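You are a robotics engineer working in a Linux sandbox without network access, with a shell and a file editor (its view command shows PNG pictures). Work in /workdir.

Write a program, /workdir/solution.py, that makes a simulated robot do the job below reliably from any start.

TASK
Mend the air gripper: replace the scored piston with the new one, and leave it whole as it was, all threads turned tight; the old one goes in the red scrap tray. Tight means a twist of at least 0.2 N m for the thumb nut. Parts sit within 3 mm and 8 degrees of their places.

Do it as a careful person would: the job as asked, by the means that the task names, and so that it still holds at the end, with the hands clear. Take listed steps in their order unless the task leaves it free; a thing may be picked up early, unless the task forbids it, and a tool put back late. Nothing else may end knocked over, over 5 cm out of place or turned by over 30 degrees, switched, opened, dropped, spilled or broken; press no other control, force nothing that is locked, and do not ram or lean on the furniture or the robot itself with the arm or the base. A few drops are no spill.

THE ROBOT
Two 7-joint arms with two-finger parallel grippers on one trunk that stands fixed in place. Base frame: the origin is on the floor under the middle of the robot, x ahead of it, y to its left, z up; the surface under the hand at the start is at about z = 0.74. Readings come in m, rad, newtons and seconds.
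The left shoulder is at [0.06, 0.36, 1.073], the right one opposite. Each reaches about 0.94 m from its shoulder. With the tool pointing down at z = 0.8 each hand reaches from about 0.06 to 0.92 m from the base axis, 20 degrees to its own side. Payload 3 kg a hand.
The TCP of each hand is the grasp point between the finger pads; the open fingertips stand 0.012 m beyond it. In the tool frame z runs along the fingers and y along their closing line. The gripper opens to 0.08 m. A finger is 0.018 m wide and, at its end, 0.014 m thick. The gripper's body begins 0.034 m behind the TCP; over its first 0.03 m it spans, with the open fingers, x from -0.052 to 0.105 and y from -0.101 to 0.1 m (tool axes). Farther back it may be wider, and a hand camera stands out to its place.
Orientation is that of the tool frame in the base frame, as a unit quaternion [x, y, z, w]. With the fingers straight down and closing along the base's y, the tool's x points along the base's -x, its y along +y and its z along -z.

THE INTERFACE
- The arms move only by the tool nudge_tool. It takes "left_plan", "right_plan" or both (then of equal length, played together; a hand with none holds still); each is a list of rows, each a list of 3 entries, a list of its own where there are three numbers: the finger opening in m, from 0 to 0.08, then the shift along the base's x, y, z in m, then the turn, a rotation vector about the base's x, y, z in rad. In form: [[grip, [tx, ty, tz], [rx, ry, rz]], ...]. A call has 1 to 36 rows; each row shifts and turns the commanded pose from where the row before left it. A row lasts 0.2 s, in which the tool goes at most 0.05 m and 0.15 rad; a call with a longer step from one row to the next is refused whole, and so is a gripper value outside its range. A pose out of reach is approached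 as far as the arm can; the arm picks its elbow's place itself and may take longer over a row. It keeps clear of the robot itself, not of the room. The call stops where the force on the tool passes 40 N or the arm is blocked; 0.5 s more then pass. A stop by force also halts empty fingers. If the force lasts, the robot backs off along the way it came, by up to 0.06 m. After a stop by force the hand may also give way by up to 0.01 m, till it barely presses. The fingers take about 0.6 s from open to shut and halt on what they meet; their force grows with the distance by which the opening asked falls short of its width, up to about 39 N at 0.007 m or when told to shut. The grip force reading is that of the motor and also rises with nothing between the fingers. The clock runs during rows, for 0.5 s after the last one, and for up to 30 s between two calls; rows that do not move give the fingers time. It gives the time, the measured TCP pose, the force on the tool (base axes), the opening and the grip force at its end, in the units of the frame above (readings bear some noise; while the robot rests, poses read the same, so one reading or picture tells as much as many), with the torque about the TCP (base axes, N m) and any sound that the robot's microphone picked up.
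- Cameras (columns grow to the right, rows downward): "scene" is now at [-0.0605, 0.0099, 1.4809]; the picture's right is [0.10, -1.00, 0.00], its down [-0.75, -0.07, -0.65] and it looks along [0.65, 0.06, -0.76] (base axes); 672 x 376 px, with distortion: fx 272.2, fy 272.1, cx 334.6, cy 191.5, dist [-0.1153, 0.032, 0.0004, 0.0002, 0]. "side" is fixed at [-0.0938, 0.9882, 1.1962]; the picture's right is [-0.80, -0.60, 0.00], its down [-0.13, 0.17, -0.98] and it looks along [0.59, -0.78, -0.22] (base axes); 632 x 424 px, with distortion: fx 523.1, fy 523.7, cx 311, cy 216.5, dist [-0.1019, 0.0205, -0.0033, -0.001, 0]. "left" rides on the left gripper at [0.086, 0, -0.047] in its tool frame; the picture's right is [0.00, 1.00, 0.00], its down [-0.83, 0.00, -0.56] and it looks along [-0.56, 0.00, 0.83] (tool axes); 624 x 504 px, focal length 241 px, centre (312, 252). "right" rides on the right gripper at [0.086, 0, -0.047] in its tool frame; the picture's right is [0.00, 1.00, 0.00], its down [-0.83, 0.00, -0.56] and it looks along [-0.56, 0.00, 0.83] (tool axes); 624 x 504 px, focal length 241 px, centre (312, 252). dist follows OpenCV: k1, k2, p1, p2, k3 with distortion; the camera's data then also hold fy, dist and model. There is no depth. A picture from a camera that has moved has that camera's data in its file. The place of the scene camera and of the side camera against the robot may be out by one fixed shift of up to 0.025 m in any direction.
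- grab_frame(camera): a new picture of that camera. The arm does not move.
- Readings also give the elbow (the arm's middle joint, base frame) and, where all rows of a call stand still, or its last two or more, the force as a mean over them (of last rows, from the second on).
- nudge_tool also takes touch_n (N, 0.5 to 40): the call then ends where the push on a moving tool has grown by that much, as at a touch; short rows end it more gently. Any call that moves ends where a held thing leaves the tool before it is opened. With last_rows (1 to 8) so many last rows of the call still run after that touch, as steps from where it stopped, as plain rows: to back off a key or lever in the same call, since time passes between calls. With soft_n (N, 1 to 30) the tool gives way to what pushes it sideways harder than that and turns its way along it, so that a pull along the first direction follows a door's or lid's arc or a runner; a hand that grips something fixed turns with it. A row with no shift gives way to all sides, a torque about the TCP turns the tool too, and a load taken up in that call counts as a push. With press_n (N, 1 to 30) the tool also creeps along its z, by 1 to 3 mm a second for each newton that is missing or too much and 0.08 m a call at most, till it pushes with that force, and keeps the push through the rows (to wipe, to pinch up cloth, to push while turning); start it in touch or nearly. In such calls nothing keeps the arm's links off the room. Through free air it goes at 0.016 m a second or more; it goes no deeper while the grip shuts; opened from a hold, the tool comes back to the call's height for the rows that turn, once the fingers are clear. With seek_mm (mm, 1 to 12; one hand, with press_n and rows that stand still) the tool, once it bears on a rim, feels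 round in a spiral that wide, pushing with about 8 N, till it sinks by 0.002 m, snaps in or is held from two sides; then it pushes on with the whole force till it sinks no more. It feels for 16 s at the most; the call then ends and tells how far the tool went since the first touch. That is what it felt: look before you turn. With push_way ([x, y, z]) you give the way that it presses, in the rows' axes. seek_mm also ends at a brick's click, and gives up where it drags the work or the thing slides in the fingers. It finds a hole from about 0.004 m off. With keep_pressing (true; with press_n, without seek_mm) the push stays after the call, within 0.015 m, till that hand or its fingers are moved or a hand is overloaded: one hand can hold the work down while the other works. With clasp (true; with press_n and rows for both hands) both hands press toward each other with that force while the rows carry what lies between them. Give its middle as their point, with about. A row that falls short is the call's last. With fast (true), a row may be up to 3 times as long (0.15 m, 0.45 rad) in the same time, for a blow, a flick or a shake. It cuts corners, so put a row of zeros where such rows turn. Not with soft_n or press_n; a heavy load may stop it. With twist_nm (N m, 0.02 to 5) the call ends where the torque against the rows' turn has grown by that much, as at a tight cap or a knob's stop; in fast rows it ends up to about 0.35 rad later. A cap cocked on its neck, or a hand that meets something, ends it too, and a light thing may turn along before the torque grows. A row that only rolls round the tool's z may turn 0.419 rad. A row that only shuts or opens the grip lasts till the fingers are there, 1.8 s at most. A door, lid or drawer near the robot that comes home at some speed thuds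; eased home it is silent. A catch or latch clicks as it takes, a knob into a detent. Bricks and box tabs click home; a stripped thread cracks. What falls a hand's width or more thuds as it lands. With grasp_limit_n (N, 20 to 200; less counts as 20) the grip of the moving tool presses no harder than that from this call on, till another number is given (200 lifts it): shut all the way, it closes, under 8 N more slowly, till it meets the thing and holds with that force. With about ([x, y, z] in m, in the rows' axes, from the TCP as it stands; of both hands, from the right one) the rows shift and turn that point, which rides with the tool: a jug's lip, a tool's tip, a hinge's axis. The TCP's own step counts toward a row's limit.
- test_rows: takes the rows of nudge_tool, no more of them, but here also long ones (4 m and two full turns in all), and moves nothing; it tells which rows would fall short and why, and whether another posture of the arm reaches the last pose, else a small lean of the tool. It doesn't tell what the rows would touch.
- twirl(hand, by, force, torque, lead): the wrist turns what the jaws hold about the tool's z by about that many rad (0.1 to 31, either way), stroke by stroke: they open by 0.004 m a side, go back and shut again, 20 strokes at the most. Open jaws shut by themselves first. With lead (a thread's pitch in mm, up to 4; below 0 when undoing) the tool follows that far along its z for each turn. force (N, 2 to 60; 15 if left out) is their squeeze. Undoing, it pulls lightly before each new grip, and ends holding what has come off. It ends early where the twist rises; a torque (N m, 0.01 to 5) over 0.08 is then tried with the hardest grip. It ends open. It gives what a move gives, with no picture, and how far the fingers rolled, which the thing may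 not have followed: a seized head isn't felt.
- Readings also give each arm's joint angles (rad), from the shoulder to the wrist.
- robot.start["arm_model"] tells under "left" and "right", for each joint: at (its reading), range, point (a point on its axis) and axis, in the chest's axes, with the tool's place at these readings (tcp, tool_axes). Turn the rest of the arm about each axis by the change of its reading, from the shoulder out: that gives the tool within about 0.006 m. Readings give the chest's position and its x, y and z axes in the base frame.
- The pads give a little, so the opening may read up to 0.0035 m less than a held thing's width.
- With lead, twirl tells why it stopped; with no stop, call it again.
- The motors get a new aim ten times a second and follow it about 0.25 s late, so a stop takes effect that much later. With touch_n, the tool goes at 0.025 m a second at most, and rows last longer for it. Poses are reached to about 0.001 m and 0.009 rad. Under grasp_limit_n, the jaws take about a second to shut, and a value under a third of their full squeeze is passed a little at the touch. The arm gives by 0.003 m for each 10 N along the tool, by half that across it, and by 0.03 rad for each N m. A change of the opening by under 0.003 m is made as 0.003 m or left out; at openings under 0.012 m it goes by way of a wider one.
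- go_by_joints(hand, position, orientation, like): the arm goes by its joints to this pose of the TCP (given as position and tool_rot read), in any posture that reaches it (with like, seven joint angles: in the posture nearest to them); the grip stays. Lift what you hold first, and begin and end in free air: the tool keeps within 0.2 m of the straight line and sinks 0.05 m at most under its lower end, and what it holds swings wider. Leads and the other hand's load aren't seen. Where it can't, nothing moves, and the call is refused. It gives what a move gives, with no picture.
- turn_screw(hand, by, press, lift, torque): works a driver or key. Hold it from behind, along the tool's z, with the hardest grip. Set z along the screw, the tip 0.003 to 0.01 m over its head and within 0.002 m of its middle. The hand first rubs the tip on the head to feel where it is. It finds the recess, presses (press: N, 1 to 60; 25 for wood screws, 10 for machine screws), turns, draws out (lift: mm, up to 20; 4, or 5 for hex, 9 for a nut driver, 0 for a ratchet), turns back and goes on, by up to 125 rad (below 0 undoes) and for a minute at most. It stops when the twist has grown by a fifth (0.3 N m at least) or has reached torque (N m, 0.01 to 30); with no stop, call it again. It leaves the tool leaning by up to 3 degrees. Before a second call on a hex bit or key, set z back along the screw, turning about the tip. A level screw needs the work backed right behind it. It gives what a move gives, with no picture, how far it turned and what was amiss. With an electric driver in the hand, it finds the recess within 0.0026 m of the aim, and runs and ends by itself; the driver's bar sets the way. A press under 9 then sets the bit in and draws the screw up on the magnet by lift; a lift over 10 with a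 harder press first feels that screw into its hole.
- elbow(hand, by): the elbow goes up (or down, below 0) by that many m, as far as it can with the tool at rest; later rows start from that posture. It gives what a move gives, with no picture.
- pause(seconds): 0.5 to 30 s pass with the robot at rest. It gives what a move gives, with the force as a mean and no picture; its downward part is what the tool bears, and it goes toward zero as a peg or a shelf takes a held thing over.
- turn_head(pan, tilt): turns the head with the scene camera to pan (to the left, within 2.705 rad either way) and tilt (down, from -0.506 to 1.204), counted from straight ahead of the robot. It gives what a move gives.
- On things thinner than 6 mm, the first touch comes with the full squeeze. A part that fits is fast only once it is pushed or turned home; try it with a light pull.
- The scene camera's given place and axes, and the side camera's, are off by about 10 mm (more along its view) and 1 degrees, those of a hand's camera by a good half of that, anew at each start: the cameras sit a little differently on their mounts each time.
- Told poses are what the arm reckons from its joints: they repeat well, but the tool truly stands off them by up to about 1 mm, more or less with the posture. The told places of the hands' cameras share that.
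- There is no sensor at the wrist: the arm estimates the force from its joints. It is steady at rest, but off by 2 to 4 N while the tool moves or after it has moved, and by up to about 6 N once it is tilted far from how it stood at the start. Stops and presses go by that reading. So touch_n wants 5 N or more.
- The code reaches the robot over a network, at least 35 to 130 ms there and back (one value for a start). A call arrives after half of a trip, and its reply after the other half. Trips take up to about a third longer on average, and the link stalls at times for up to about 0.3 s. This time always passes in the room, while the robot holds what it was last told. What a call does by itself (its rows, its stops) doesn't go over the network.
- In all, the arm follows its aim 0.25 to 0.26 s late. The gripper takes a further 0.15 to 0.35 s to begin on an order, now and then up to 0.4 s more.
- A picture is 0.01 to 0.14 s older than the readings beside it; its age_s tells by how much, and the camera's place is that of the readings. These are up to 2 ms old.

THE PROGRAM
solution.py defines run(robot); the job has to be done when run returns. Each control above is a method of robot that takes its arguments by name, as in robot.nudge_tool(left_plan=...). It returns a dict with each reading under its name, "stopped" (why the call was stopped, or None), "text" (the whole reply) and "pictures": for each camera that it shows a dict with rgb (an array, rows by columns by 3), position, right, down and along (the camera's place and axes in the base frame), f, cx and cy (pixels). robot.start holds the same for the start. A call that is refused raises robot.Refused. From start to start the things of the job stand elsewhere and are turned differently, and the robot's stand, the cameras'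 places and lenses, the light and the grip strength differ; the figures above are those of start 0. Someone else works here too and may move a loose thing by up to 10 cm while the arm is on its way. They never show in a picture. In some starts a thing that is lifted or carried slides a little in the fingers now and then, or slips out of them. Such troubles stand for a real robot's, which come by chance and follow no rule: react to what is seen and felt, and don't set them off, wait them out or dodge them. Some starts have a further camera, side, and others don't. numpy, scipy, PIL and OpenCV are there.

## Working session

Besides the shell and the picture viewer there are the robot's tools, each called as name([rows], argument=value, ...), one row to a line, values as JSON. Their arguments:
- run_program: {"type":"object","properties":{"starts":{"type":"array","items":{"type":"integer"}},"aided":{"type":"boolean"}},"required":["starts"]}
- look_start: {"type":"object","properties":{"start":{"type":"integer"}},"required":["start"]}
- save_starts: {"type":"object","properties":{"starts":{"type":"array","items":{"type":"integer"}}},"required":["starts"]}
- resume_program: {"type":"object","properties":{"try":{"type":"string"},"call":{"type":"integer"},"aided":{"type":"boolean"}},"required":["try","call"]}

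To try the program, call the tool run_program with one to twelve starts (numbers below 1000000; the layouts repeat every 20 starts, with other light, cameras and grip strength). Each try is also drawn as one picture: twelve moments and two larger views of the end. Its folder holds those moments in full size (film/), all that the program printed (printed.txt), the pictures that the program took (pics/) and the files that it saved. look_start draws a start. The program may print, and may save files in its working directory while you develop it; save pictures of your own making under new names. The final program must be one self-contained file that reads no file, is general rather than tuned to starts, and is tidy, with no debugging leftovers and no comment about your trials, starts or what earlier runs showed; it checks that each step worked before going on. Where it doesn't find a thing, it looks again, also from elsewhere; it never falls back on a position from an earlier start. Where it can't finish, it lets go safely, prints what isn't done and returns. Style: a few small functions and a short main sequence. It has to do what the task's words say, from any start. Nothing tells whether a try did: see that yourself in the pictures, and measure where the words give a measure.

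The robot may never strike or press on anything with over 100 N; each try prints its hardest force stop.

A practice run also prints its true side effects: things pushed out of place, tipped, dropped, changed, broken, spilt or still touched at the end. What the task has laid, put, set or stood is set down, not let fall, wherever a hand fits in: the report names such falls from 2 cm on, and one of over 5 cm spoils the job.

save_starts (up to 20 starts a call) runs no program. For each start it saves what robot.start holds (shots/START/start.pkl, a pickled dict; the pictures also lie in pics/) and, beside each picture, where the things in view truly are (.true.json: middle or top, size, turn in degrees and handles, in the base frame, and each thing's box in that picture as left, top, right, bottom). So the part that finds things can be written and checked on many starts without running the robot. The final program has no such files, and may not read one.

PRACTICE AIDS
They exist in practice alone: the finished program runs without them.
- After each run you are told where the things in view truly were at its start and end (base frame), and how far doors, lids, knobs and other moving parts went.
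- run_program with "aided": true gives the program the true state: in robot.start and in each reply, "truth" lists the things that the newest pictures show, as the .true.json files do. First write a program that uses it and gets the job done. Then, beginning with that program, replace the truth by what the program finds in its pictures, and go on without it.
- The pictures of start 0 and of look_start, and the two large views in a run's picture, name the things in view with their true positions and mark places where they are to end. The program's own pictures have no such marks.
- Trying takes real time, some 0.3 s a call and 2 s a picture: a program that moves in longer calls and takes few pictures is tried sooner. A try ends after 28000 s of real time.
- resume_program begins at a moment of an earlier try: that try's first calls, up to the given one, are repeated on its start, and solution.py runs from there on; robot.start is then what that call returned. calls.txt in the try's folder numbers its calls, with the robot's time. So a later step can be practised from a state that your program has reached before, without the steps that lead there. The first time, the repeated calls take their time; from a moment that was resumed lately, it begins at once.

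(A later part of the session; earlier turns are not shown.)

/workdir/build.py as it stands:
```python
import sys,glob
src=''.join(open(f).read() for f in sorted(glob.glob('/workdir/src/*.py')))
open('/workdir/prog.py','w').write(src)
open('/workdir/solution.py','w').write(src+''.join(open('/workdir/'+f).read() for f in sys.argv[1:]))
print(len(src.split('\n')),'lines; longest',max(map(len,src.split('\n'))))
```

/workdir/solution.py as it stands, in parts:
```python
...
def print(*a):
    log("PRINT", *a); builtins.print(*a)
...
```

```bash
cd /workdir; grep -v 'unwind\|UNWOUND\|^  examine \|^  fit\|test_rows\|^   pic' runs/039_start148/log.txt | cut -c1-140 | tail -42; python3 build.py; cat src/a_head.py src/b_geom.py src/d_see.py
```

```text
PRINT Trying again: the right hand was stopped on its way, or has lost its load.
    . c14 t=842.2 l p=[350.0 600.0 1100.1] e=[0.0 0.0 0.1] y0 l0 F=[0 2 0] gap=79.9 sq=0  
    . c15 t=843.4 l p=[350.0 599.9 1100.1] e=[0.0 -0.1 0.1] y0 l0 F=[1 1 1] gap=79.9 sq=0  
    . c18 t=847.6 r p=[309.4 247.2 1100.2] e=[-0.2 -0.4 0.2] y-67 l-0 F=[-0 1 -0] gap=33.0 sq=0  
    . c19 t=853.6 r p=[349.2 -599.6 1100.9] e=[-0.8 0.4 0.9] y0 l0 F=[-1 1 -1] gap=33.0 sq=0  
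    . c22 t=860.4 l p=[349.9 600.0 1099.7] e=[-0.1 0.0 -0.3] y0 l0 F=[0 2 1] gap=79.9 sq=0  
    . c24 t=866.0 r p=[310.8 246.2 861.1] e=[0.8 -1.1 0.9] y0 l0 F=[-0 -1 0] gap=79.9 sq=0  
    . c29 t=869.5 r p=[310.5 246.9 860.8] e=[0.5 -0.4 0.6] y-45 l0 F=[-1 1 -0] gap=79.9 sq=0  
  examined -> 0.72 new piston at [310 248 770] h-2 t0 ERR [0.2 -0.4 0.3] true y90.0 t0
 found new piston at [310 247 770] h0 t0 ERR [0.2 -0.5 0.0] true y90.0 t0
  STOCK new piston: []
    . c34 t=873.2 r p=[310.4 246.9 832.7] e=[0.2 -0.6 -0.2] y-60 l0 F=[-0 0 -1] gap=33.0 sq=0  
    . c35 t=875.9 r p=[310.5 247.1 784.8] e=[0.3 -0.4 -0.2] y-60 l0 F=[0 0 1] gap=33.0 sq=0  
    . c36 t=877.2 r p=[310.5 247.0 785.1] e=[0.3 -0.5 0.1] y-60 l0 F=[-1 -0 1] gap=13.2 sq=41  
    . c64 t=881.5 r p=[310.7 248.0 794.9] e=[0.5 0.5 0.0] y-60 l0 F=[-2 -0 -2] gap=13.2 sq=41  
    . c65 t=883.9 r p=[469.8 269.3 794.8] e=[-0.2 -0.7 -0.1] y0 l-0 F=[-2 -1 -1] gap=13.2 sq=41  
  hold ok 1.04 vs 1.07 by 0.0 new piston at [470 269 780] h60 t0 ERR [0.1 0.2 0.1] true y150.0 t1
    . c68 t=889.3 r p=[470.8 270.1 785.2] e=[0.8 0.1 10.3] y0 l-0 F=[-1 1 0] gap=13.2 sq=41  STOP stopped in row 11 (right hand): the force 
  lowered ok short 0.3
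    . c69 t=890.6 r p=[470.8 270.1 785.3] e=[0.0 0.0 0.1] y-0 l0 F=[-2 2 0] gap=33.3 sq=0  
    . c70 t=896.8 r p=[350.0 -600.2 1099.2] e=[0.0 -0.2 -0.8] y0 l-0 F=[-0 2 -0] gap=79.9 sq=0  
    . c72 t=900.0 l p=[469.4 270.1 860.7] e=[-0.7 0.2 0.5] y0 l0 F=[-1 2 2] gap=79.9 sq=0  
    . c76 t=904.6 l p=[469.6 269.2 860.0] e=[-0.5 -0.7 -0.2] y-90 l0 F=[-0 2 1] gap=79.9 sq=0  
  examined -> 0.73 new piston at [469 270 770] h-1 t0 ERR [-1.3 0.1 -0.4] true y150.0 t0
 found new piston at [469 270 770] h0 t0 ERR [-1.3 0.1 0.0] true y150.0 t0
  STOCK new piston: []
    . c80 t=908.3 l p=[468.4 270.1 832.9] e=[-0.3 0.0 0.0] y-90 l0 F=[-1 2 1] gap=33.3 sq=0  
    . c81 t=911.0 l p=[468.7 270.2 785.0] e=[-0.0 0.1 0.0] y-90 l0 F=[-0 2 1] gap=33.3 sq=0  
    . c82 t=912.3 l p=[468.7 270.2 785.0] e=[-0.0 0.1 0.0] y-90 l0 F=[-1 2 2] gap=13.2 sq=41  
    . c84 t=913.5 l p=[468.8 270.2 794.6] e=[0.1 0.1 -0.2] y-90 l0 F=[1 2 -1] gap=13.2 sq=41  
    . c85 t=917.1 l p=[569.5 -0.4 851.2] e=[0.2 -0.2 0.3] y-90 l-0 F=[-0 2 -1] gap=13.2 sq=41  
  hold ok 1.02 vs 1.03 by 0.0 new piston at [570 -0 836] h0 t0 ERR [-0.4 -0.2 0.0] true y149.0 t1
    . c88 t=922.5 l p=[569.6 -0.1 838.0] e=[0.3 0.1 32.0] y-90 l-0 F=[-0 1 1] gap=13.2 sq=41  STOP stopped in row 11 (left hand): the force 
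  lowered BLOCKED short 29.0
  SEEK to [569.6 -0.1 808.6] stopped in row 2 (left hand): it sank and bears again, or is held from two sides; the commanded pose is now th
    . c90 t=927.6 l p=[569.6 -0.1 808.6] e=[0.0 0.0 2.6] y-90 l-0 F=[-2 2 6] gap=13.2 sq=41  
  lowered ok short -0.4
    . c91 t=929.0 l p=[570.0 0.0 807.2] e=[0.4 0.1 1.2] y-90 l-0 F=[1 3 6] gap=33.3 sq=0  
    . c93 t=932.4 l p=[569.3 -0.4 883.8] e=[-0.3 -0.1 -0.0] y0 l0 F=[-1 2 -1] gap=79.9 sq=0  
    . c97 t=937.0 l p=[570.1 -0.0 884.0] e=[0.5 0.3 0.2] y-90 l0 F=[1 2 1] gap=79.9 sq=0  
  examined -> 0.67 new piston at [569 0 793] h-0 t0 ERR [-0.8 0.1 -0.7] true y149.0 t0
 found new piston at [569 0 793] h-0 t0 ERR [-0.8 0.0 -0.7] true y149.0 t0
1054 lines; longest 119
"""Mend the air gripper: take it apart, change the piston and build it up again.

Every part has a model of a few convex pieces. The models are fitted to the hand cameras' pictures to find the
parts, in the fingers too, and make the height map by which grasps, routes and places to put things are chosen.
"""
import contextlib
import itertools
from typing import NamedTuple

import cv2
import numpy as np
from scipy.spatial import ConvexHull, distance
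from scipy.spatial.transform import Rotation

TABLE = 0.74
MM, DEG = 0.001, np.pi / 180
RANDOM = np.random.default_rng(0)
inv = np.linalg.inv


class Trouble(Exception):
    """A step has not gone as it should, and can be tried again."""


class Stuck(Exception):
    """Trying again has not helped."""


# ---------------------------------------------------------------- models

def pose(place=(0, 0, 0), turn=(0, 0, 0)):
    matrix = np.eye(4)
    matrix[:3, :3], matrix[:3, 3] = Rotation.from_rotvec(turn).as_matrix(), place
    return matrix


def apply(matrix, points):
    return np.asarray(points) @ matrix[:3, :3].T + matrix[:3, 3]


def turn_of(matrix):
    return Rotation.from_matrix(matrix[:3, :3]).as_rotvec()


def prism(xs, outline):
    return [(x, y, z) for x in xs for y, z in outline]


def box(*spans):
    return list(itertools.product(*spans))


def lathe(*outline, y=0):
    angles = np.linspace(0, 2 * np.pi, 10 + int(outline[0][0] / 2) * 2, endpoint=False)
    return [(radius * np.cos(a), y + radius * np.sin(a), z) for a in angles for radius, z in outline]


def twice(*pieces):
    return [np.multiply(piece, (sign, sign, 1)) for piece in pieces for sign in (1, -1)]


class Shape:
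    """Convex pieces, given by their corners in mm, with points along their edges and throughout their bulk."""

    def __init__(self, colours, *pieces):
        self.colours = tuple(colours.split())
        self.pieces = [np.array(piece) * MM for piece in pieces]
        hulls = [ConvexHull(piece) for piece in self.pieces]
        planes = [np.unique(hull.equations.round(6), axis=0) for hull in hulls]
        self.planes, self.firsts = np.vstack(planes), np.cumsum([0] + [len(p) for p in planes[:-1]])
        edges = np.array([sample for hull in hulls for sample in self.edge_samples(hull)])
        at, _, one, other = edges.transpose(1, 0, 2)
        joints = [self.contains(at + 0.1 * MM * (a * one + b * other)) for a, b in ((1, -1), (-1, 1), (1, 1))]
        self.edges = edges[~np.any(joints, axis=0)].transpose(1, 0, 2)
        low, high = at.min(0), at.max(0)
        grid = np.array(box(*(np.arange(a + MM, b, 6 * MM) for a, b in zip(low, high))))
        self.bulk = np.vstack([grid[self.contains(grid)], self.edges[0, ::2], *self.pieces])
        self.middle, self.size = (low + high) / 2, high - low

    @staticmethod
    def edge_samples(hull):
        """Point, direction and the two faces' normals, every 2 mm along the edges."""
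        for face, k in box(range(len(hull.simplices)), range(3)):
            one, other = hull.equations[[face, hull.neighbors[face, k]], :3]
            if hull.neighbors[face, k] > face and one @ other < 0.999:
                a, b = hull.points[np.delete(hull.simplices[face], k)]
                count = int(np.linalg.norm(b - a) / (2 * MM)) + 1
                yield from ((a + (b - a) * (i + 0.5) / count, (b - a) / count, one, other) for i in range(count))

    def heights(self, points):
        return points @ self.planes[:, :3].T + self.planes[:, 3]

    def contains(self, points):
        return (np.maximum.reduceat(self.heights(points), self.firsts, axis=1) < 0).any(1)

    def hides(self, eye, points):
        a, b = self.heights(eye) + 0.2 * MM, self.heights(points) + 0.2 * MM
        cut = np.clip(a / (a - b + 1e-12), 0, 1)
        enter = np.maximum.reduceat(np.where(a > 0, np.where(b > 0, 1, cut), 0), self.firsts, axis=1)
        leave = np.minimum.reduceat(np.where(b > 0, cut, 1), self.firsts, axis=1)
        return (enter < leave).any(1)




# ---------------------------------------------------------------- seeing

# The logarithms of red over green, of blue over green and of green, each less that of the table.
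COLOURS = {"table": (0, 0, -0.1), "steel": (0.21, 0.11, 0.2), "black": (0.13, 0.03, -1), "brass": (0.33, -0.55, 0),
           "orange": (0.75, -0.45, 0), "red": (0.95, 0.1, -0.7), "tan": (0.42, -0.12, 0), "blue": (-0.5, 0.35, 0),
           "green": (-0.35, -0.22, -0.3)}
FINE = 3, 3, 1.5, 1.5, 0.7, 0.7, 0.7, 0.7


def smooth(image, blur):
    return cv2.GaussianBlur(image.astype(np.float32), (0, 0), blur)


def slopes(image, blur):
    image = smooth(image, blur) * (blur + 0.7)
    return cv2.Sobel(image, -1, 1, 0, scale=0.3), cv2.Sobel(image, -1, 0, 1, scale=0.3)


def sample(image, pixels):
    return cv2.remap(image, pixels.astype(np.float32), None, cv2.INTER_LINEAR)


class View:
    """A picture, the camera's pose, and the things that are known to stand in it, as (shape, pose)."""

    def __init__(self, picture, camera, things):
        self.rgb, self.camera, self.things = picture["rgb"], camera, things
        self.focal, self.centre = picture["f"], np.array([picture["cx"], picture["cy"]])
        red, green, blue = np.log(smooth(self.rgb, 1) + 8).transpose(2, 0, 1)
        tones = np.dstack([red - green, blue - green, green])
        greenish = (red + blue - 2 * green < -0.17) & (red - green < -0.05)
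        tones -= np.median(tones[greenish], axis=0) if greenish.any() else 0
        self.labels = np.argmin([(tones - np.float32(c)) ** 2 @ np.float32((1, 1, 0.06)) for c in COLOURS.values()], 0)
        self.cues = {}

    def mask(self, *colours):
        return np.isin(self.labels, [list(COLOURS).index(colour) for colour in colours]).astype(np.float32)

    def covered(self, things, colours=COLOURS):
        """Where in the picture the topmost of the things has one of the colours."""
        cover = np.zeros(self.labels.shape, np.uint8)
        for shape, place in sorted(things, key=lambda thing: apply(thing[1], thing[0].middle)[2]):
            for piece in shape.pieces:
                corners = cv2.convexHull(np.int32(self.project(apply(place, piece))))
                cv2.fillConvexPoly(cover, corners, int(any(colour in colours for colour in shape.colours)))
        return cv2.dilate(cover, np.ones((7, 7)))

    def filled(self, shape, place):
        """How much of the shape's area in the picture has the shape's colours."""
        area = self.covered([(shape, place)]) > self.covered(self.things)
        return self.mask(*shape.colours)[area].sum() / (area.sum() + 1)

    def project(self, points):
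        points = apply(inv(self.camera), points)
        return points[..., :2] / np.maximum(points[..., 2:], MM) * self.focal + self.centre

    def shows(self, points, things):
        pixels = self.project(points)
        seen = ((pixels > 3) & (pixels < np.subtract(self.labels.shape[::-1], 4))).all(1)
        for shape, place in things:
            seen[seen] = ~shape.hides(apply(inv(place), self.camera[:3, 3]), apply(inv(place), points[seen]))
        return seen

    def outline(self, shape, place, others):
        """A shape's visible edges: points, their outward normals, which lie on its silhouette, and their length."""
        at, along, one, other = shape.edges @ place[:3, :3].T
        at = at + place[:3, 3]
        fronts = [((at - self.camera[:3, 3]) * normal).sum(1) < 0 for normal in (one, other)]
        rim = fronts[0] != fronts[1]
        pixels = self.project(at)
        across = (self.project(at + along) - pixels)[:, ::-1] * (1, -1)
        length = np.linalg.norm(across, axis=1) + 1e-9
        across *= (np.sign(((self.project(at + MM * (one + other)) - pixels) * across).sum(1)) / length)[:, None]
        keep = (rim | fronts[0] & ((one * other).sum(1) < 0.8)) & (RANDOM.random(len(at)) < length)
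        keep[keep] = self.shows(at[keep], self.things + others)
        return at[keep], across[keep], rim[keep], length[keep].clip(1, 40).sum()

    def match(self, shape, points, across, rim, blur):
        """How well each edge point lies on an edge of the picture, with the shape's colour on its inner side."""
        if blur not in self.cues:
            u, v = slopes(np.sqrt(self.rgb + 4.0), blur)
            self.cues[blur] = np.dstack([(u * u).sum(2), 2 * (u * v).sum(2), (v * v).sum(2)])
        if (shape.colours, blur) not in self.cues:
            self.cues[shape.colours, blur] = np.dstack(slopes(self.mask(*shape.colours), blur))
        pixels, (u, v) = self.project(points), across.T
        edge = np.sqrt(np.abs((sample(self.cues[blur], pixels) * np.c_[u * u, u * v, v * v]).sum(2)))
        return edge / (edge + 2.5) - 0.4 * rim * (sample(self.cues[shape.colours, blur], pixels) * across).sum(2)


class Fit(NamedTuple):
    """A model's place, how well it matches the pictures, from 0 to 1, and along how many pixels of outline."""
    place: np.ndarray
    match: float = 0
    length: float = 0


def better(one, other):
    return one if one.match >= other.match else other


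def best_first(fits, merit=lambda found: 0):
    """Rank the fits. One that shows much less outline than another counts for less."""
    fits = list(fits)
    ample = 0.7 * max(found.length for found in fits) + 1
    return sorted(fits, key=lambda found: -found.match * min(found.length / ample, 1) - merit(found))


def fit(views, items, others, frame, spread, blurs=FINE, count=300):
    """Shift and turn the items together, in the frame's axes, till they match the views; others may hide them.

    The spread, in mm and degrees, says how far they may be off. Gives the fit of the first item.
    """
    spread = np.repeat((MM, DEG), 3) * spread
    tries = RANDOM.normal(size=(3 * count, 6)) * spread
    tries[0], motion, last = 0, np.eye(4), None
    for blur in blurs:
        if blur != last:
            moved, last = [(shape, motion @ place) for shape, place in items], blur
            outlines = [(view, item[0], *view.outline(*item, moved + others)) for view in views for item in moved]
            outlines = [(view, shape, apply(inv(motion @ frame), at), *rest)
                        for view, shape, at, *rest in outlines if len(at)]
            if sum(len(outline[2]) for outline in outlines) < 15:
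                return Fit(moved[0][1])
        turns = frame[:3, :3] @ Rotation.from_rotvec(tries[:, 3:]).as_matrix()
        shifts = apply(frame, tries[:, None, :3])
        match = np.hstack([view.match(shape, at @ turns.transpose(0, 2, 1) + shifts, across, rim, blur)
                           for view, shape, at, across, rim, _ in outlines]).mean(1)
        order = np.argsort(0.004 * ((tries / (spread + 1e-12)) ** 2).sum(1) - match)
        best = tries[order[:count // 12]]
        motion = frame @ pose(best[0, :3], best[0, 3:]) @ inv(frame)
        a, b, c = best[RANDOM.integers(len(best), size=(3, count))]
        tries = np.vstack([best, a + 0.6 * (b - c) + RANDOM.normal(size=(count, 6)) * spread * 0.03 * blur])
    return Fit(motion @ items[0][1], match[order[0]], sum(outline[-1] for outline in outlines))
```

```bash
cd /workdir; python3 build.py; cp solution.py final_039.py; grep -n 'truth\|pickle\|open(\|DEV\|log(' solution.py | head; python3 -m pyflakes solution.py 2>&1 | head -5; python3 -c "import solution; print(solution.run)"; tail -14 solution.py
```

```text
1054 lines; longest 119
156:        red, green, blue = np.log(smooth(self.rgb, 1) + 8).transpose(2, 0, 1)
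python3.13: No module named pyflakes
<function run at 0x7f10a20cb2e0>
def run(robot):
    kit = Kit()
    fitter = Fitter(robot, kit)
    try:
        views = fitter.survey()
        for part in (kit.body, kit.tray, kit.new):
            fitter.find(part, views)
        take_apart(fitter, kit)
        fitter.bring(kit.old, kit.tray)
        build_up(fitter, kit)
    except (Trouble, Stuck, robot.Refused) as trouble:
        print(f"The air gripper is not mended: {trouble}.")
    finally:
        fitter.withdraw()
```

run_program(starts=[124,125,126,127,128,129,130,131,132,133,134,135], aided=false)

```text
start 124: the program ran to its end; ended at 1486 s after 778 calls; force stops 0; side effects: none; picture: runs/040_start124/film.png
truly, at the start (base frame, m): new piston middle [0.571, 0.425, 0.77], turned 139.0 degrees; guide plate middle [0.67, 0.15, 0.813], turned -90.0 degrees; brass wedge middle [0.67, 0.15, 0.82], turned -90.0 degrees; gripper jaw middle [0.67, 0.119, 0.847], turned -90.0 degrees; gripper jaw middle [0.67, 0.181, 0.847], turned 90.0 degrees; cover plate middle [0.67, 0.15, 0.834], turned -90.0 degrees; thumb nut middle [0.67, 0.22, 0.848], turned -90.0 degrees; thumb nut middle [0.67, 0.08, 0.848], turned -90.0 degrees; scrap top [0.66, -0.19, 0.744], turned -90.0 degrees; red scrap tray middle [0.66, -0.19, 0.757], turned -90.0 degrees
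truly, at the end (base frame, m): new piston middle [0.67, 0.15, 0.794], turned 139.0 degrees; guide plate middle [0.67, 0.15, 0.813], turned -90.0 degrees; gripper jaw middle [0.671, 0.12, 0.847], turned -90.0 degrees; gripper jaw middle [0.671, 0.18, 0.847], turned 89.0 degrees; cover plate middle [0.67, 0.15, 0.834], turned -90.0 degrees; thumb nut middle [0.67, 0.22, 0.848], turned -114.0 degrees; thumb nut middle [0.67, 0.08, 0.848], turned -116.0 degrees; scored piston middle [0.659, -0.189, 0.774], turned -91.0 degrees; scrap top [0.66, -0.19, 0.744], turned -90.0 degrees

start 125: the program ran to its end; ended at 1393 s after 747 calls; force stops 0; side effects: none; picture: runs/040_start125/film.png
truly, at the start (base frame, m): new piston middle [0.617, 0.152, 0.77], turned -157.0 degrees; guide plate middle [0.62, 0.0, 0.813], turned -90.0 degrees; brass wedge middle [0.62, 0.0, 0.82], turned -90.0 degrees; gripper jaw middle [0.62, -0.031, 0.847], turned -90.0 degrees; gripper jaw middle [0.62, 0.03, 0.847], turned 90.0 degrees; cover plate middle [0.62, 0.0, 0.834], turned -90.0 degrees; thumb nut middle [0.62, 0.07, 0.848], turned -90.0 degrees; thumb nut middle [0.62, -0.07, 0.848], turned -90.0 degrees; scrap top [0.61, -0.34, 0.744], turned -90.0 degrees; red scrap tray middle [0.61, -0.34, 0.757], turned -90.0 degrees; leaflet middle [0.888, 0.06, 0.873], turned -89.0 degrees
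truly, at the end (base frame, m): new piston middle [0.62, 0.0, 0.794], turned -156.0 degrees; guide plate middle [0.62, 0.0, 0.813], turned -90.0 degrees; brass wedge middle [0.62, 0.0, 0.82], turned -91.0 degrees; gripper jaw middle [0.62, -0.032, 0.847], turned -90.0 degrees; gripper jaw middle [0.62, 0.03, 0.847], turned 90.0 degrees; cover plate middle [0.62, 0.0, 0.834], turned -90.0 degrees; thumb nut middle [0.62, 0.07, 0.848], turned -116.0 degrees; thumb nut middle [0.62, -0.07, 0.848], turned -114.0 degrees; scored piston middle [0.61, -0.34, 0.774], turned -90.0 degrees; scrap top [0.61, -0.34, 0.744], turned -90.0 degrees

start 126: the program ran to its end; ended at 1431 s after 788 calls; force stops 0; side effects: none; picture: runs/040_start126/film.png
truly, at the start (base frame, m): new piston middle [0.439, 0.031, 0.77], turned -68.0 degrees; guide plate middle [0.62, -0.05, 0.813], turned -90.0 degrees; brass wedge middle [0.62, -0.05, 0.82], turned -90.0 degrees; gripper jaw middle [0.62, -0.081, 0.847], turned -90.0 degrees; gripper jaw middle [0.62, -0.02, 0.847], turned 90.0 degrees; cover plate middle [0.62, -0.05, 0.834], turned -90.0 degrees; thumb nut middle [0.62, 0.02, 0.848], turned -90.0 degrees; thumb nut middle [0.62, -0.12, 0.848], turned -90.0 degrees; scrap top [0.61, -0.39, 0.744], turned -90.0 degrees; red scrap tray middle [0.61, -0.39, 0.757], turned -90.0 degrees; leaflet middle [0.787, -0.041, 0.873], turned -87.0 degrees
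truly, at the end (base frame, m): new piston middle [0.62, -0.05, 0.794], turned -67.0 degrees; guide plate middle [0.62, -0.051, 0.813], turned -90.0 degrees; brass wedge middle [0.62, -0.05, 0.82], turned -90.0 degrees; gripper jaw middle [0.62, -0.081, 0.847], turned -90.0 degrees; gripper jaw middle [0.62, -0.019, 0.847], turned 89.0 degrees; cover plate middle [0.62, -0.05, 0.834], turned -91.0 degrees; thumb nut middle [0.62, 0.02, 0.848], turned -120.0 degrees; thumb nut middle [0.62, -0.12, 0.848], turned -116.0 degrees; scored piston middle [0.609, -0.389, 0.774], turned -90.0 degrees; scrap top [0.61, -0.39, 0.744], turned -90.0 degrees
Trying again: the left hand was stopped on its way, or has lost its load.

start 127: the program ran to its end; ended at 1397 s after 757 calls; force stops 0; side effects: none; picture: runs/040_start127/film.png
truly, at the start (base frame, m): new piston middle [0.475, 0.202, 0.77], turned -138.0 degrees; guide plate middle [0.62, 0.05, 0.813], turned -90.0 degrees; brass wedge middle [0.62, 0.05, 0.82], turned -90.0 degrees; gripper jaw middle [0.62, 0.019, 0.847], turned -90.0 degrees; gripper jaw middle [0.62, 0.081, 0.847], turned 90.0 degrees; cover plate middle [0.62, 0.05, 0.834], turned -90.0 degrees; thumb nut middle [0.62, 0.12, 0.848], turned -90.0 degrees; thumb nut middle [0.62, -0.02, 0.848], turned -90.0 degrees; scrap top [0.61, -0.29, 0.744], turned -90.0 degrees; red scrap tray middle [0.61, -0.29, 0.757], turned -90.0 degrees
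truly, at the end (base frame, m): new piston middle [0.62, 0.051, 0.794], turned -139.0 degrees; guide plate middle [0.62, 0.05, 0.813], turned -90.0 degrees; brass wedge middle [0.62, 0.051, 0.82], turned -90.0 degrees; gripper jaw middle [0.62, 0.02, 0.847], turned -90.0 degrees; gripper jaw middle [0.62, 0.081, 0.847], turned 90.0 degrees; cover plate middle [0.621, 0.051, 0.834], turned -90.0 degrees; thumb nut middle [0.62, 0.12, 0.848], turned -117.0 degrees; thumb nut middle [0.62, -0.02, 0.848], turned -117.0 degrees; scored piston middle [0.61, -0.291, 0.774], turned -90.0 degrees; scrap top [0.61, -0.29, 0.744], turned -90.0 degrees

start 128: the program ran to its end; ended at 1473 s after 802 calls; force stops 0; side effects: none; picture: runs/040_start128/film.png
truly, at the start (base frame, m): new piston middle [0.31, 0.248, 0.77], turned 90.0 degrees; guide plate middle [0.57, 0.0, 0.813], turned -90.0 degrees; brass wedge middle [0.57, 0.0, 0.82], turned -90.0 degrees; gripper jaw middle [0.57, -0.031, 0.847], turned -90.0 degrees; gripper jaw middle [0.57, 0.03, 0.847], turned 90.0 degrees; cover plate middle [0.57, 0.0, 0.834], turned -90.0 degrees; thumb nut middle [0.57, 0.07, 0.848], turned -90.0 degrees; thumb nut middle [0.57, -0.07, 0.848], turned -90.0 degrees; scrap top [0.56, -0.34, 0.744], turned -90.0 degrees; red scrap tray middle [0.56, -0.34, 0.757], turned -90.0 degrees; leaflet middle [0.809, 0.095, 0.873], turned -74.0 degrees
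truly, at the end (base frame, m): new piston middle [0.57, 0.0, 0.794], turned 60.0 degrees; guide plate middle [0.57, 0.0, 0.813], turned -90.0 degrees; brass wedge middle [0.57, 0.0, 0.82], turned -90.0 degrees; gripper jaw middle [0.57, -0.03, 0.847], turned -90.0 degrees; gripper jaw middle [0.57, 0.031, 0.847], turned 90.0 degrees; cover plate middle [0.569, 0.0, 0.834], turned -90.0 degrees; thumb nut middle [0.57, 0.07, 0.848], turned -112.0 degrees; thumb nut middle [0.57, -0.07, 0.848], turned -98.0 degrees; scored piston middle [0.559, -0.34, 0.774], turned -89.0 degrees; scrap top [0.56, -0.34, 0.744], turned -90.0 degrees
Trying again: the right hand was stopped on its way, or has lost its load.

start 129: the program ran to its end; ended at 1399 s after 750 calls; force stops 1, the hardest at 40 N; side effects: none; picture: runs/040_start129/film.png
truly, at the start (base frame, m): new piston middle [0.408, 0.084, 0.77], turned -4.0 degrees; guide plate middle [0.57, 0.05, 0.813], turned -90.0 degrees; brass wedge middle [0.57, 0.05, 0.82], turned -90.0 degrees; gripper jaw middle [0.57, 0.019, 0.847], turned -90.0 degrees; gripper jaw middle [0.57, 0.08, 0.847], turned 90.0 degrees; cover plate middle [0.57, 0.05, 0.834], turned -90.0 degrees; thumb nut middle [0.57, 0.12, 0.848], turned -90.0 degrees; thumb nut middle [0.57, -0.02, 0.848], turned -90.0 degrees; scrap top [0.56, -0.29, 0.744], turned -90.0 degrees; red scrap tray middle [0.56, -0.29, 0.757], turned -90.0 degrees; leaflet middle [0.811, 0.14, 0.873], turned -78.0 degrees
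truly, at the end (base frame, m): new piston middle [0.57, 0.05, 0.794], turned -4.0 degrees; guide plate middle [0.57, 0.05, 0.813], turned -90.0 degrees; brass wedge middle [0.57, 0.05, 0.82], turned -90.0 degrees; gripper jaw middle [0.57, 0.019, 0.847], turned -90.0 degrees; gripper jaw middle [0.571, 0.08, 0.847], turned 90.0 degrees; cover plate middle [0.57, 0.049, 0.834], turned -90.0 degrees; thumb nut middle [0.57, 0.12, 0.848], turned -127.0 degrees; thumb nut middle [0.57, -0.02, 0.848], turned -114.0 degrees; scored piston middle [0.559, -0.288, 0.774], turned -90.0 degrees; scrap top [0.56, -0.29, 0.744], turned -90.0 degrees

start 130: the program ran to its end; ended at 1385 s after 749 calls; force stops 0; side effects: none; picture: runs/040_start130/film.png
truly, at the start (base frame, m): new piston middle [0.572, 0.385, 0.77], turned -122.0 degrees; guide plate middle [0.57, 0.1, 0.813], turned -90.0 degrees; brass wedge middle [0.57, 0.1, 0.82], turned -90.0 degrees; gripper jaw middle [0.57, 0.069, 0.847], turned -90.0 degrees; gripper jaw middle [0.57, 0.13, 0.847], turned 90.0 degrees; cover plate middle [0.57, 0.1, 0.834], turned -90.0 degrees; thumb nut middle [0.57, 0.17, 0.848], turned -90.0 degrees; thumb nut middle [0.57, 0.03, 0.848], turned -90.0 degrees; scrap top [0.56, -0.24, 0.744], turned -90.0 degrees; red scrap tray middle [0.56, -0.24, 0.757], turned -90.0 degrees
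truly, at the end (base frame, m): new piston middle [0.57, 0.1, 0.794], turned -122.0 degrees; guide plate middle [0.57, 0.1, 0.813], turned -90.0 degrees; brass wedge middle [0.57, 0.1, 0.82], turned -90.0 degrees; gripper jaw middle [0.57, 0.069, 0.847], turned -90.0 degrees; gripper jaw middle [0.57, 0.13, 0.847], turned 90.0 degrees; cover plate middle [0.57, 0.1, 0.834], turned -90.0 degrees; thumb nut middle [0.57, 0.17, 0.848], turned -118.0 degrees; thumb nut middle [0.57, 0.03, 0.848], turned -118.0 degrees; scored piston middle [0.56, -0.24, 0.774], turned -91.0 degrees; scrap top [0.56, -0.24, 0.744], turned -90.0 degrees

start 131: the program ran to its end; ended at 1399 s after 777 calls; force stops 0; side effects: none; picture: runs/040_start131/film.png
truly, at the start (base frame, m): new piston middle [0.512, 0.195, 0.77], turned -114.0 degrees; guide plate middle [0.57, 0.05, 0.813], turned -90.0 degrees; brass wedge middle [0.57, 0.05, 0.82], turned -90.0 degrees; gripper jaw middle [0.57, 0.019, 0.847], turned -90.0 degrees; gripper jaw middle [0.57, 0.08, 0.847], turned 90.0 degrees; cover plate middle [0.57, 0.05, 0.834], turned -90.0 degrees; thumb nut middle [0.57, 0.12, 0.848], turned -90.0 degrees; thumb nut middle [0.57, -0.02, 0.848], turned -90.0 degrees; scrap top [0.56, -0.29, 0.744], turned -90.0 degrees; red scrap tray middle [0.56, -0.29, 0.757], turned -90.0 degrees
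truly, at the end (base frame, m): new piston middle [0.57, 0.05, 0.794], turned -114.0 degrees; guide plate middle [0.57, 0.049, 0.813], turned -90.0 degrees; brass wedge middle [0.57, 0.05, 0.82], turned -89.0 degrees; gripper jaw middle [0.57, 0.018, 0.847], turned -90.0 degrees; gripper jaw middle [0.57, 0.081, 0.847], turned 90.0 degrees; cover plate middle [0.57, 0.05, 0.834], turned -90.0 degrees; thumb nut middle [0.57, 0.12, 0.848], turned -114.0 degrees; thumb nut middle [0.57, -0.02, 0.848], turned -113.0 degrees; scored piston middle [0.56, -0.292, 0.774], turned -89.0 degrees; scrap top [0.56, -0.29, 0.744], turned -90.0 degrees
Trying again: the fingers have not closed on the wedge.

start 132: the program ran to its end; ended at 1499 s after 783 calls; force stops 0; side effects: none; picture: runs/040_start132/film.png
truly, at the start (base frame, m): new piston middle [0.625, 0.257, 0.77], turned -164.0 degrees; guide plate middle [0.62, 0.1, 0.813], turned -90.0 degrees; brass wedge middle [0.62, 0.1, 0.82], turned -90.0 degrees; gripper jaw middle [0.62, 0.069, 0.847], turned -90.0 degrees; gripper jaw middle [0.62, 0.13, 0.847], turned 90.0 degrees; cover plate middle [0.62, 0.1, 0.834], turned -90.0 degrees; thumb nut middle [0.62, 0.17, 0.848], turned -90.0 degrees; thumb nut middle [0.62, 0.03, 0.848], turned -90.0 degrees; scrap top [0.61, -0.24, 0.744], turned -90.0 degrees; red scrap tray middle [0.61, -0.24, 0.757], turned -90.0 degrees; leaflet middle [0.93, 0.029, 0.873], turned -88.0 degrees
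truly, at the end (base frame, m): new piston middle [0.62, 0.1, 0.794], turned -164.0 degrees; guide plate middle [0.621, 0.1, 0.813], turned -90.0 degrees; gripper jaw middle [0.62, 0.07, 0.847], turned -90.0 degrees; gripper jaw middle [0.62, 0.131, 0.847], turned 90.0 degrees; cover plate middle [0.62, 0.099, 0.834], turned -90.0 degrees; thumb nut middle [0.62, 0.17, 0.848], turned -116.0 degrees; thumb nut middle [0.62, 0.03, 0.848], turned -114.0 degrees; scored piston middle [0.61, -0.242, 0.774], turned -91.0 degrees; scrap top [0.61, -0.24, 0.744], turned -90.0 degrees
Trying again: the left hand has met something on its way down.

start 133: the program ran to its end; ended at 1401 s after 747 calls; force stops 1, the hardest at 40 N; side effects: none; picture: runs/040_start133/film.png
truly, at the start (base frame, m): new piston middle [0.544, 0.221, 0.77], turned -11.0 degrees; guide plate middle [0.62, 0.1, 0.813], turned -90.0 degrees; brass wedge middle [0.62, 0.1, 0.82], turned -90.0 degrees; gripper jaw middle [0.62, 0.069, 0.847], turned -90.0 degrees; gripper jaw middle [0.62, 0.13, 0.847], turned 90.0 degrees; cover plate middle [0.62, 0.1, 0.834], turned -90.0 degrees; thumb nut middle [0.62, 0.17, 0.848], turned -90.0 degrees; thumb nut middle [0.62, 0.03, 0.848], turned -90.0 degrees; scrap top [0.61, -0.24, 0.744], turned -90.0 degrees; leaflet middle [0.788, 0.239, 0.873], turned -89.0 degrees; red scrap tray middle [0.61, -0.24, 0.757], turned -90.0 degrees
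truly, at the end (base frame, m): new piston middle [0.621, 0.1, 0.794], turned 6.0 degrees; guide plate middle [0.62, 0.1, 0.813], turned -90.0 degrees; brass wedge middle [0.621, 0.1, 0.82], turned -90.0 degrees; gripper jaw middle [0.62, 0.069, 0.847], turned -90.0 degrees; gripper jaw middle [0.62, 0.131, 0.847], turned 90.0 degrees; cover plate middle [0.62, 0.101, 0.834], turned -90.0 degrees; thumb nut middle [0.62, 0.17, 0.848], turned -113.0 degrees; thumb nut middle [0.62, 0.03, 0.848], turned -115.0 degrees; scored piston middle [0.61, -0.24, 0.774], turned -90.0 degrees; scrap top [0.61, -0.24, 0.744], turned -90.0 degrees

start 134: the program ran to its end; ended at 1442 s after 771 calls; force stops 0; side effects: none; picture: runs/040_start134/film.png
truly, at the start (base frame, m): new piston middle [0.667, 0.109, 0.77], turned -148.0 degrees; guide plate middle [0.57, 0.15, 0.813], turned -90.0 degrees; brass wedge middle [0.57, 0.15, 0.82], turned -90.0 degrees; gripper jaw middle [0.57, 0.119, 0.847], turned -90.0 degrees; gripper jaw middle [0.57, 0.18, 0.847], turned 90.0 degrees; cover plate middle [0.57, 0.15, 0.834], turned -90.0 degrees; thumb nut middle [0.57, 0.22, 0.848], turned -90.0 degrees; thumb nut middle [0.57, 0.08, 0.848], turned -90.0 degrees; scrap top [0.56, -0.19, 0.744], turned -90.0 degrees; red scrap tray middle [0.56, -0.19, 0.757], turned -90.0 degrees
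truly, at the end (base frame, m): new piston middle [0.57, 0.15, 0.794], turned -132.0 degrees; guide plate middle [0.57, 0.15, 0.813], turned -90.0 degrees; brass wedge middle [0.57, 0.15, 0.82], turned -90.0 degrees; gripper jaw middle [0.57, 0.119, 0.847], turned -90.0 degrees; gripper jaw middle [0.57, 0.181, 0.847], turned 90.0 degrees; cover plate middle [0.57, 0.15, 0.834], turned -90.0 degrees; thumb nut middle [0.57, 0.22, 0.848], turned -118.0 degrees; thumb nut middle [0.57, 0.08, 0.848], turned -116.0 degrees; scored piston middle [0.56, -0.189, 0.774], turned -89.0 degrees; scrap top [0.56, -0.19, 0.744], turned -90.0 degrees

start 135: the program ran to its end; ended at 1569 s after 856 calls; force stops 0; side effects: none; picture: runs/040_start135/film.png
truly, at the start (base frame, m): new piston middle [0.422, 0.058, 0.77], turned 113.0 degrees; guide plate middle [0.57, 0.05, 0.813], turned -90.0 degrees; brass wedge middle [0.57, 0.05, 0.82], turned -90.0 degrees; gripper jaw middle [0.57, 0.019, 0.847], turned -90.0 degrees; gripper jaw middle [0.57, 0.081, 0.847], turned 90.0 degrees; cover plate middle [0.57, 0.05, 0.834], turned -90.0 degrees; thumb nut middle [0.57, 0.12, 0.848], turned -90.0 degrees; thumb nut middle [0.57, -0.02, 0.848], turned -90.0 degrees; scrap top [0.56, -0.29, 0.744], turned -90.0 degrees; red scrap tray middle [0.56, -0.29, 0.757], turned -90.0 degrees; leaflet middle [0.781, 0.136, 0.873], turned -106.0 degrees
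truly, at the end (base frame, m): new piston middle [0.57, 0.05, 0.794], turned 113.0 degrees; guide plate middle [0.57, 0.051, 0.813], turned -90.0 degrees; brass wedge middle [0.57, 0.05, 0.82], turned -90.0 degrees; gripper jaw middle [0.57, 0.019, 0.847], turned -90.0 degrees; gripper jaw middle [0.571, 0.08, 0.847], turned 90.0 degrees; cover plate middle [0.57, 0.05, 0.834], turned -90.0 degrees; thumb nut middle [0.57, 0.12, 0.848], turned -114.0 degrees; thumb nut middle [0.57, -0.02, 0.848], turned -115.0 degrees; scored piston middle [0.56, -0.291, 0.774], turned -90.0 degrees; scrap top [0.56, -0.29, 0.744], turned -90.0 degrees
Trying again: the left hand was stopped on its way, or has lost its load.
Trying again: the left hand has met something on its way down.
Trying again: the left hand was stopped on its way, or has lost its load.
```

```bash
cd /workdir; cmp solution.py runs/040_start124/solution.py && echo same; cat ev.py; ls runs/040_start126 | head; ls runs/040_start126/pics | wc -l
```

```text
same
# the two pictures before and four after each recovery
import sys,glob,cv2,numpy as np
rows=[]
for run in sys.argv[1:]:
    C=[l.split() for l in open(f'runs/{run}/calls.txt')]
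    G=[int(c[0]) for c in C if c[3]=='grab_frame']; J=[int(c[0]) for c in C if c[3]=='go_by_joints'][:-2:2]
    F=[f for f in sorted(glob.glob(f'runs/{run}/pics/*_*.png'),key=lambda f:int(f.split('/')[-1].split('_')[0])) if '/000_' not in f]
    for j in J:
        k=np.searchsorted(G,j); ims=[]
        print(run,j,' '.join(f'{c[3][:5]}:{float(c[1])-float(b[1]):.1f}' for b,c in zip(C[G[k-1]-1:j],C[G[k-1]:j])))
        for i in range(k-2,k+5):
            i=min(i,len(F)-1); im=(255*(cv2.imread(F[i])[::-1,::-1]/255.)**0.7).astype(np.uint8); im=cv2.resize(im,(285,230),interpolation=cv2.INTER_AREA)
            cv2.putText(im,f'{run[9:]} c{G[i]}'+(' after' if i>=k else ''),(4,16),0,0.5,(0,255,255),1); ims.append(im)
        rows.append(np.hstack(ims))
cv2.imwrite('v/a.png',np.vstack(rows[:6])); len(rows)>6 and cv2.imwrite('v/b.png',np.vstack(rows[6:]))
calls.txt
film
film.png
pics
printed.txt
solution.py
214
```

View /workdir/runs/040_start132/film.png

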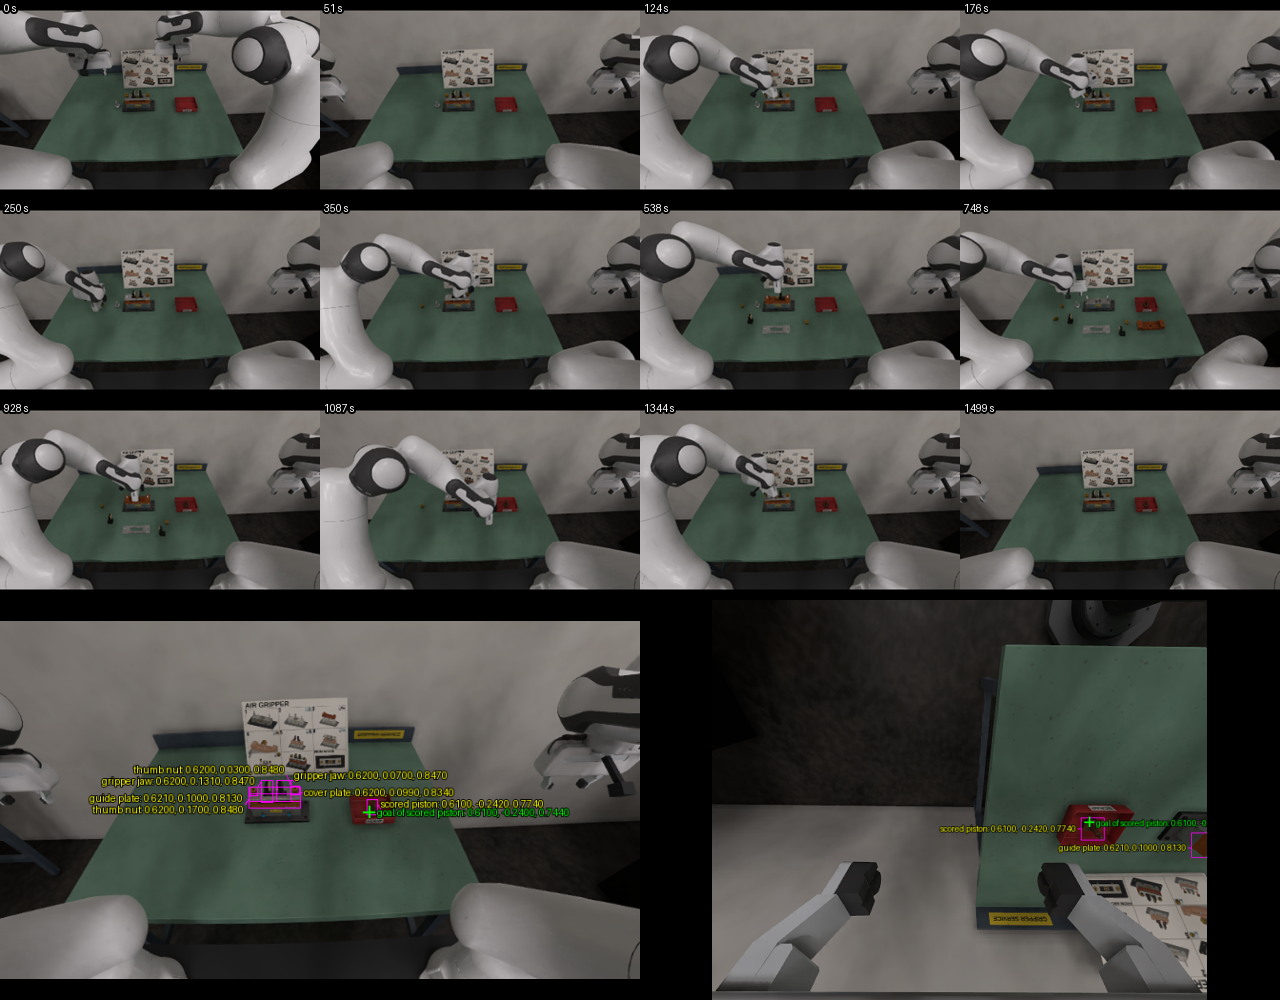

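```bash
cd /workdir; sed -i 's/\[:-2:2\]/[:-4:4]/' ev.py; timeout 120 python3 ev.py 040_start126 040_start128 040_start131 040_start132 040_start135; python3 - <<'EOF'
import glob,cv2,numpy as np
ims=[]
for run in ('040_start124','040_start132'):
    F=[f for f in sorted(glob.glob(f'/workdir/runs/{run}/pics/*_*.png'),key=lambda f:int(f.split('/')[-1].split('_')[0]))]
    ims.append(np.hstack([(255*(cv2.imread(f)[::-1,::-1]/255.)**0.7).astype(np.uint8) for f in F[-2:]]))
cv2.imwrite('/workdir/v/c.png',np.vstack(ims))
EOF
```

```text
040_start126 491 test_:0.3 nudge:1.6 nudge:2.0 nudge:1.9 test_:0.0 nudge:1.2 nudge:1.6 nudge:1.3 nudge:3.0 nudge:4.3 go_by:4.1
040_start128 431 test_:0.6 test_:0.0 nudge:1.6 nudge:1.2 nudge:1.2 nudge:1.2 go_by:4.4
040_start131 488 test_:0.3 nudge:1.6 nudge:2.1 nudge:1.9 nudge:1.5 nudge:3.0 nudge:3.4 go_by:3.1
040_start132 456 test_:0.7 nudge:2.0 nudge:2.1 nudge:3.1 nudge:6.2 go_by:6.6
040_start135 250 test_:2.9 nudge:3.4 nudge:2.0 nudge:1.4 nudge:2.4 nudge:4.2 go_by:2.9
040_start135 470 test_:0.6 nudge:2.0 nudge:2.0 nudge:3.0 nudge:3.5 go_by:3.2
040_start135 624 test_:3.5 nudge:1.2 nudge:1.6 nudge:1.4 nudge:2.6 nudge:4.0 go_by:0.8
```

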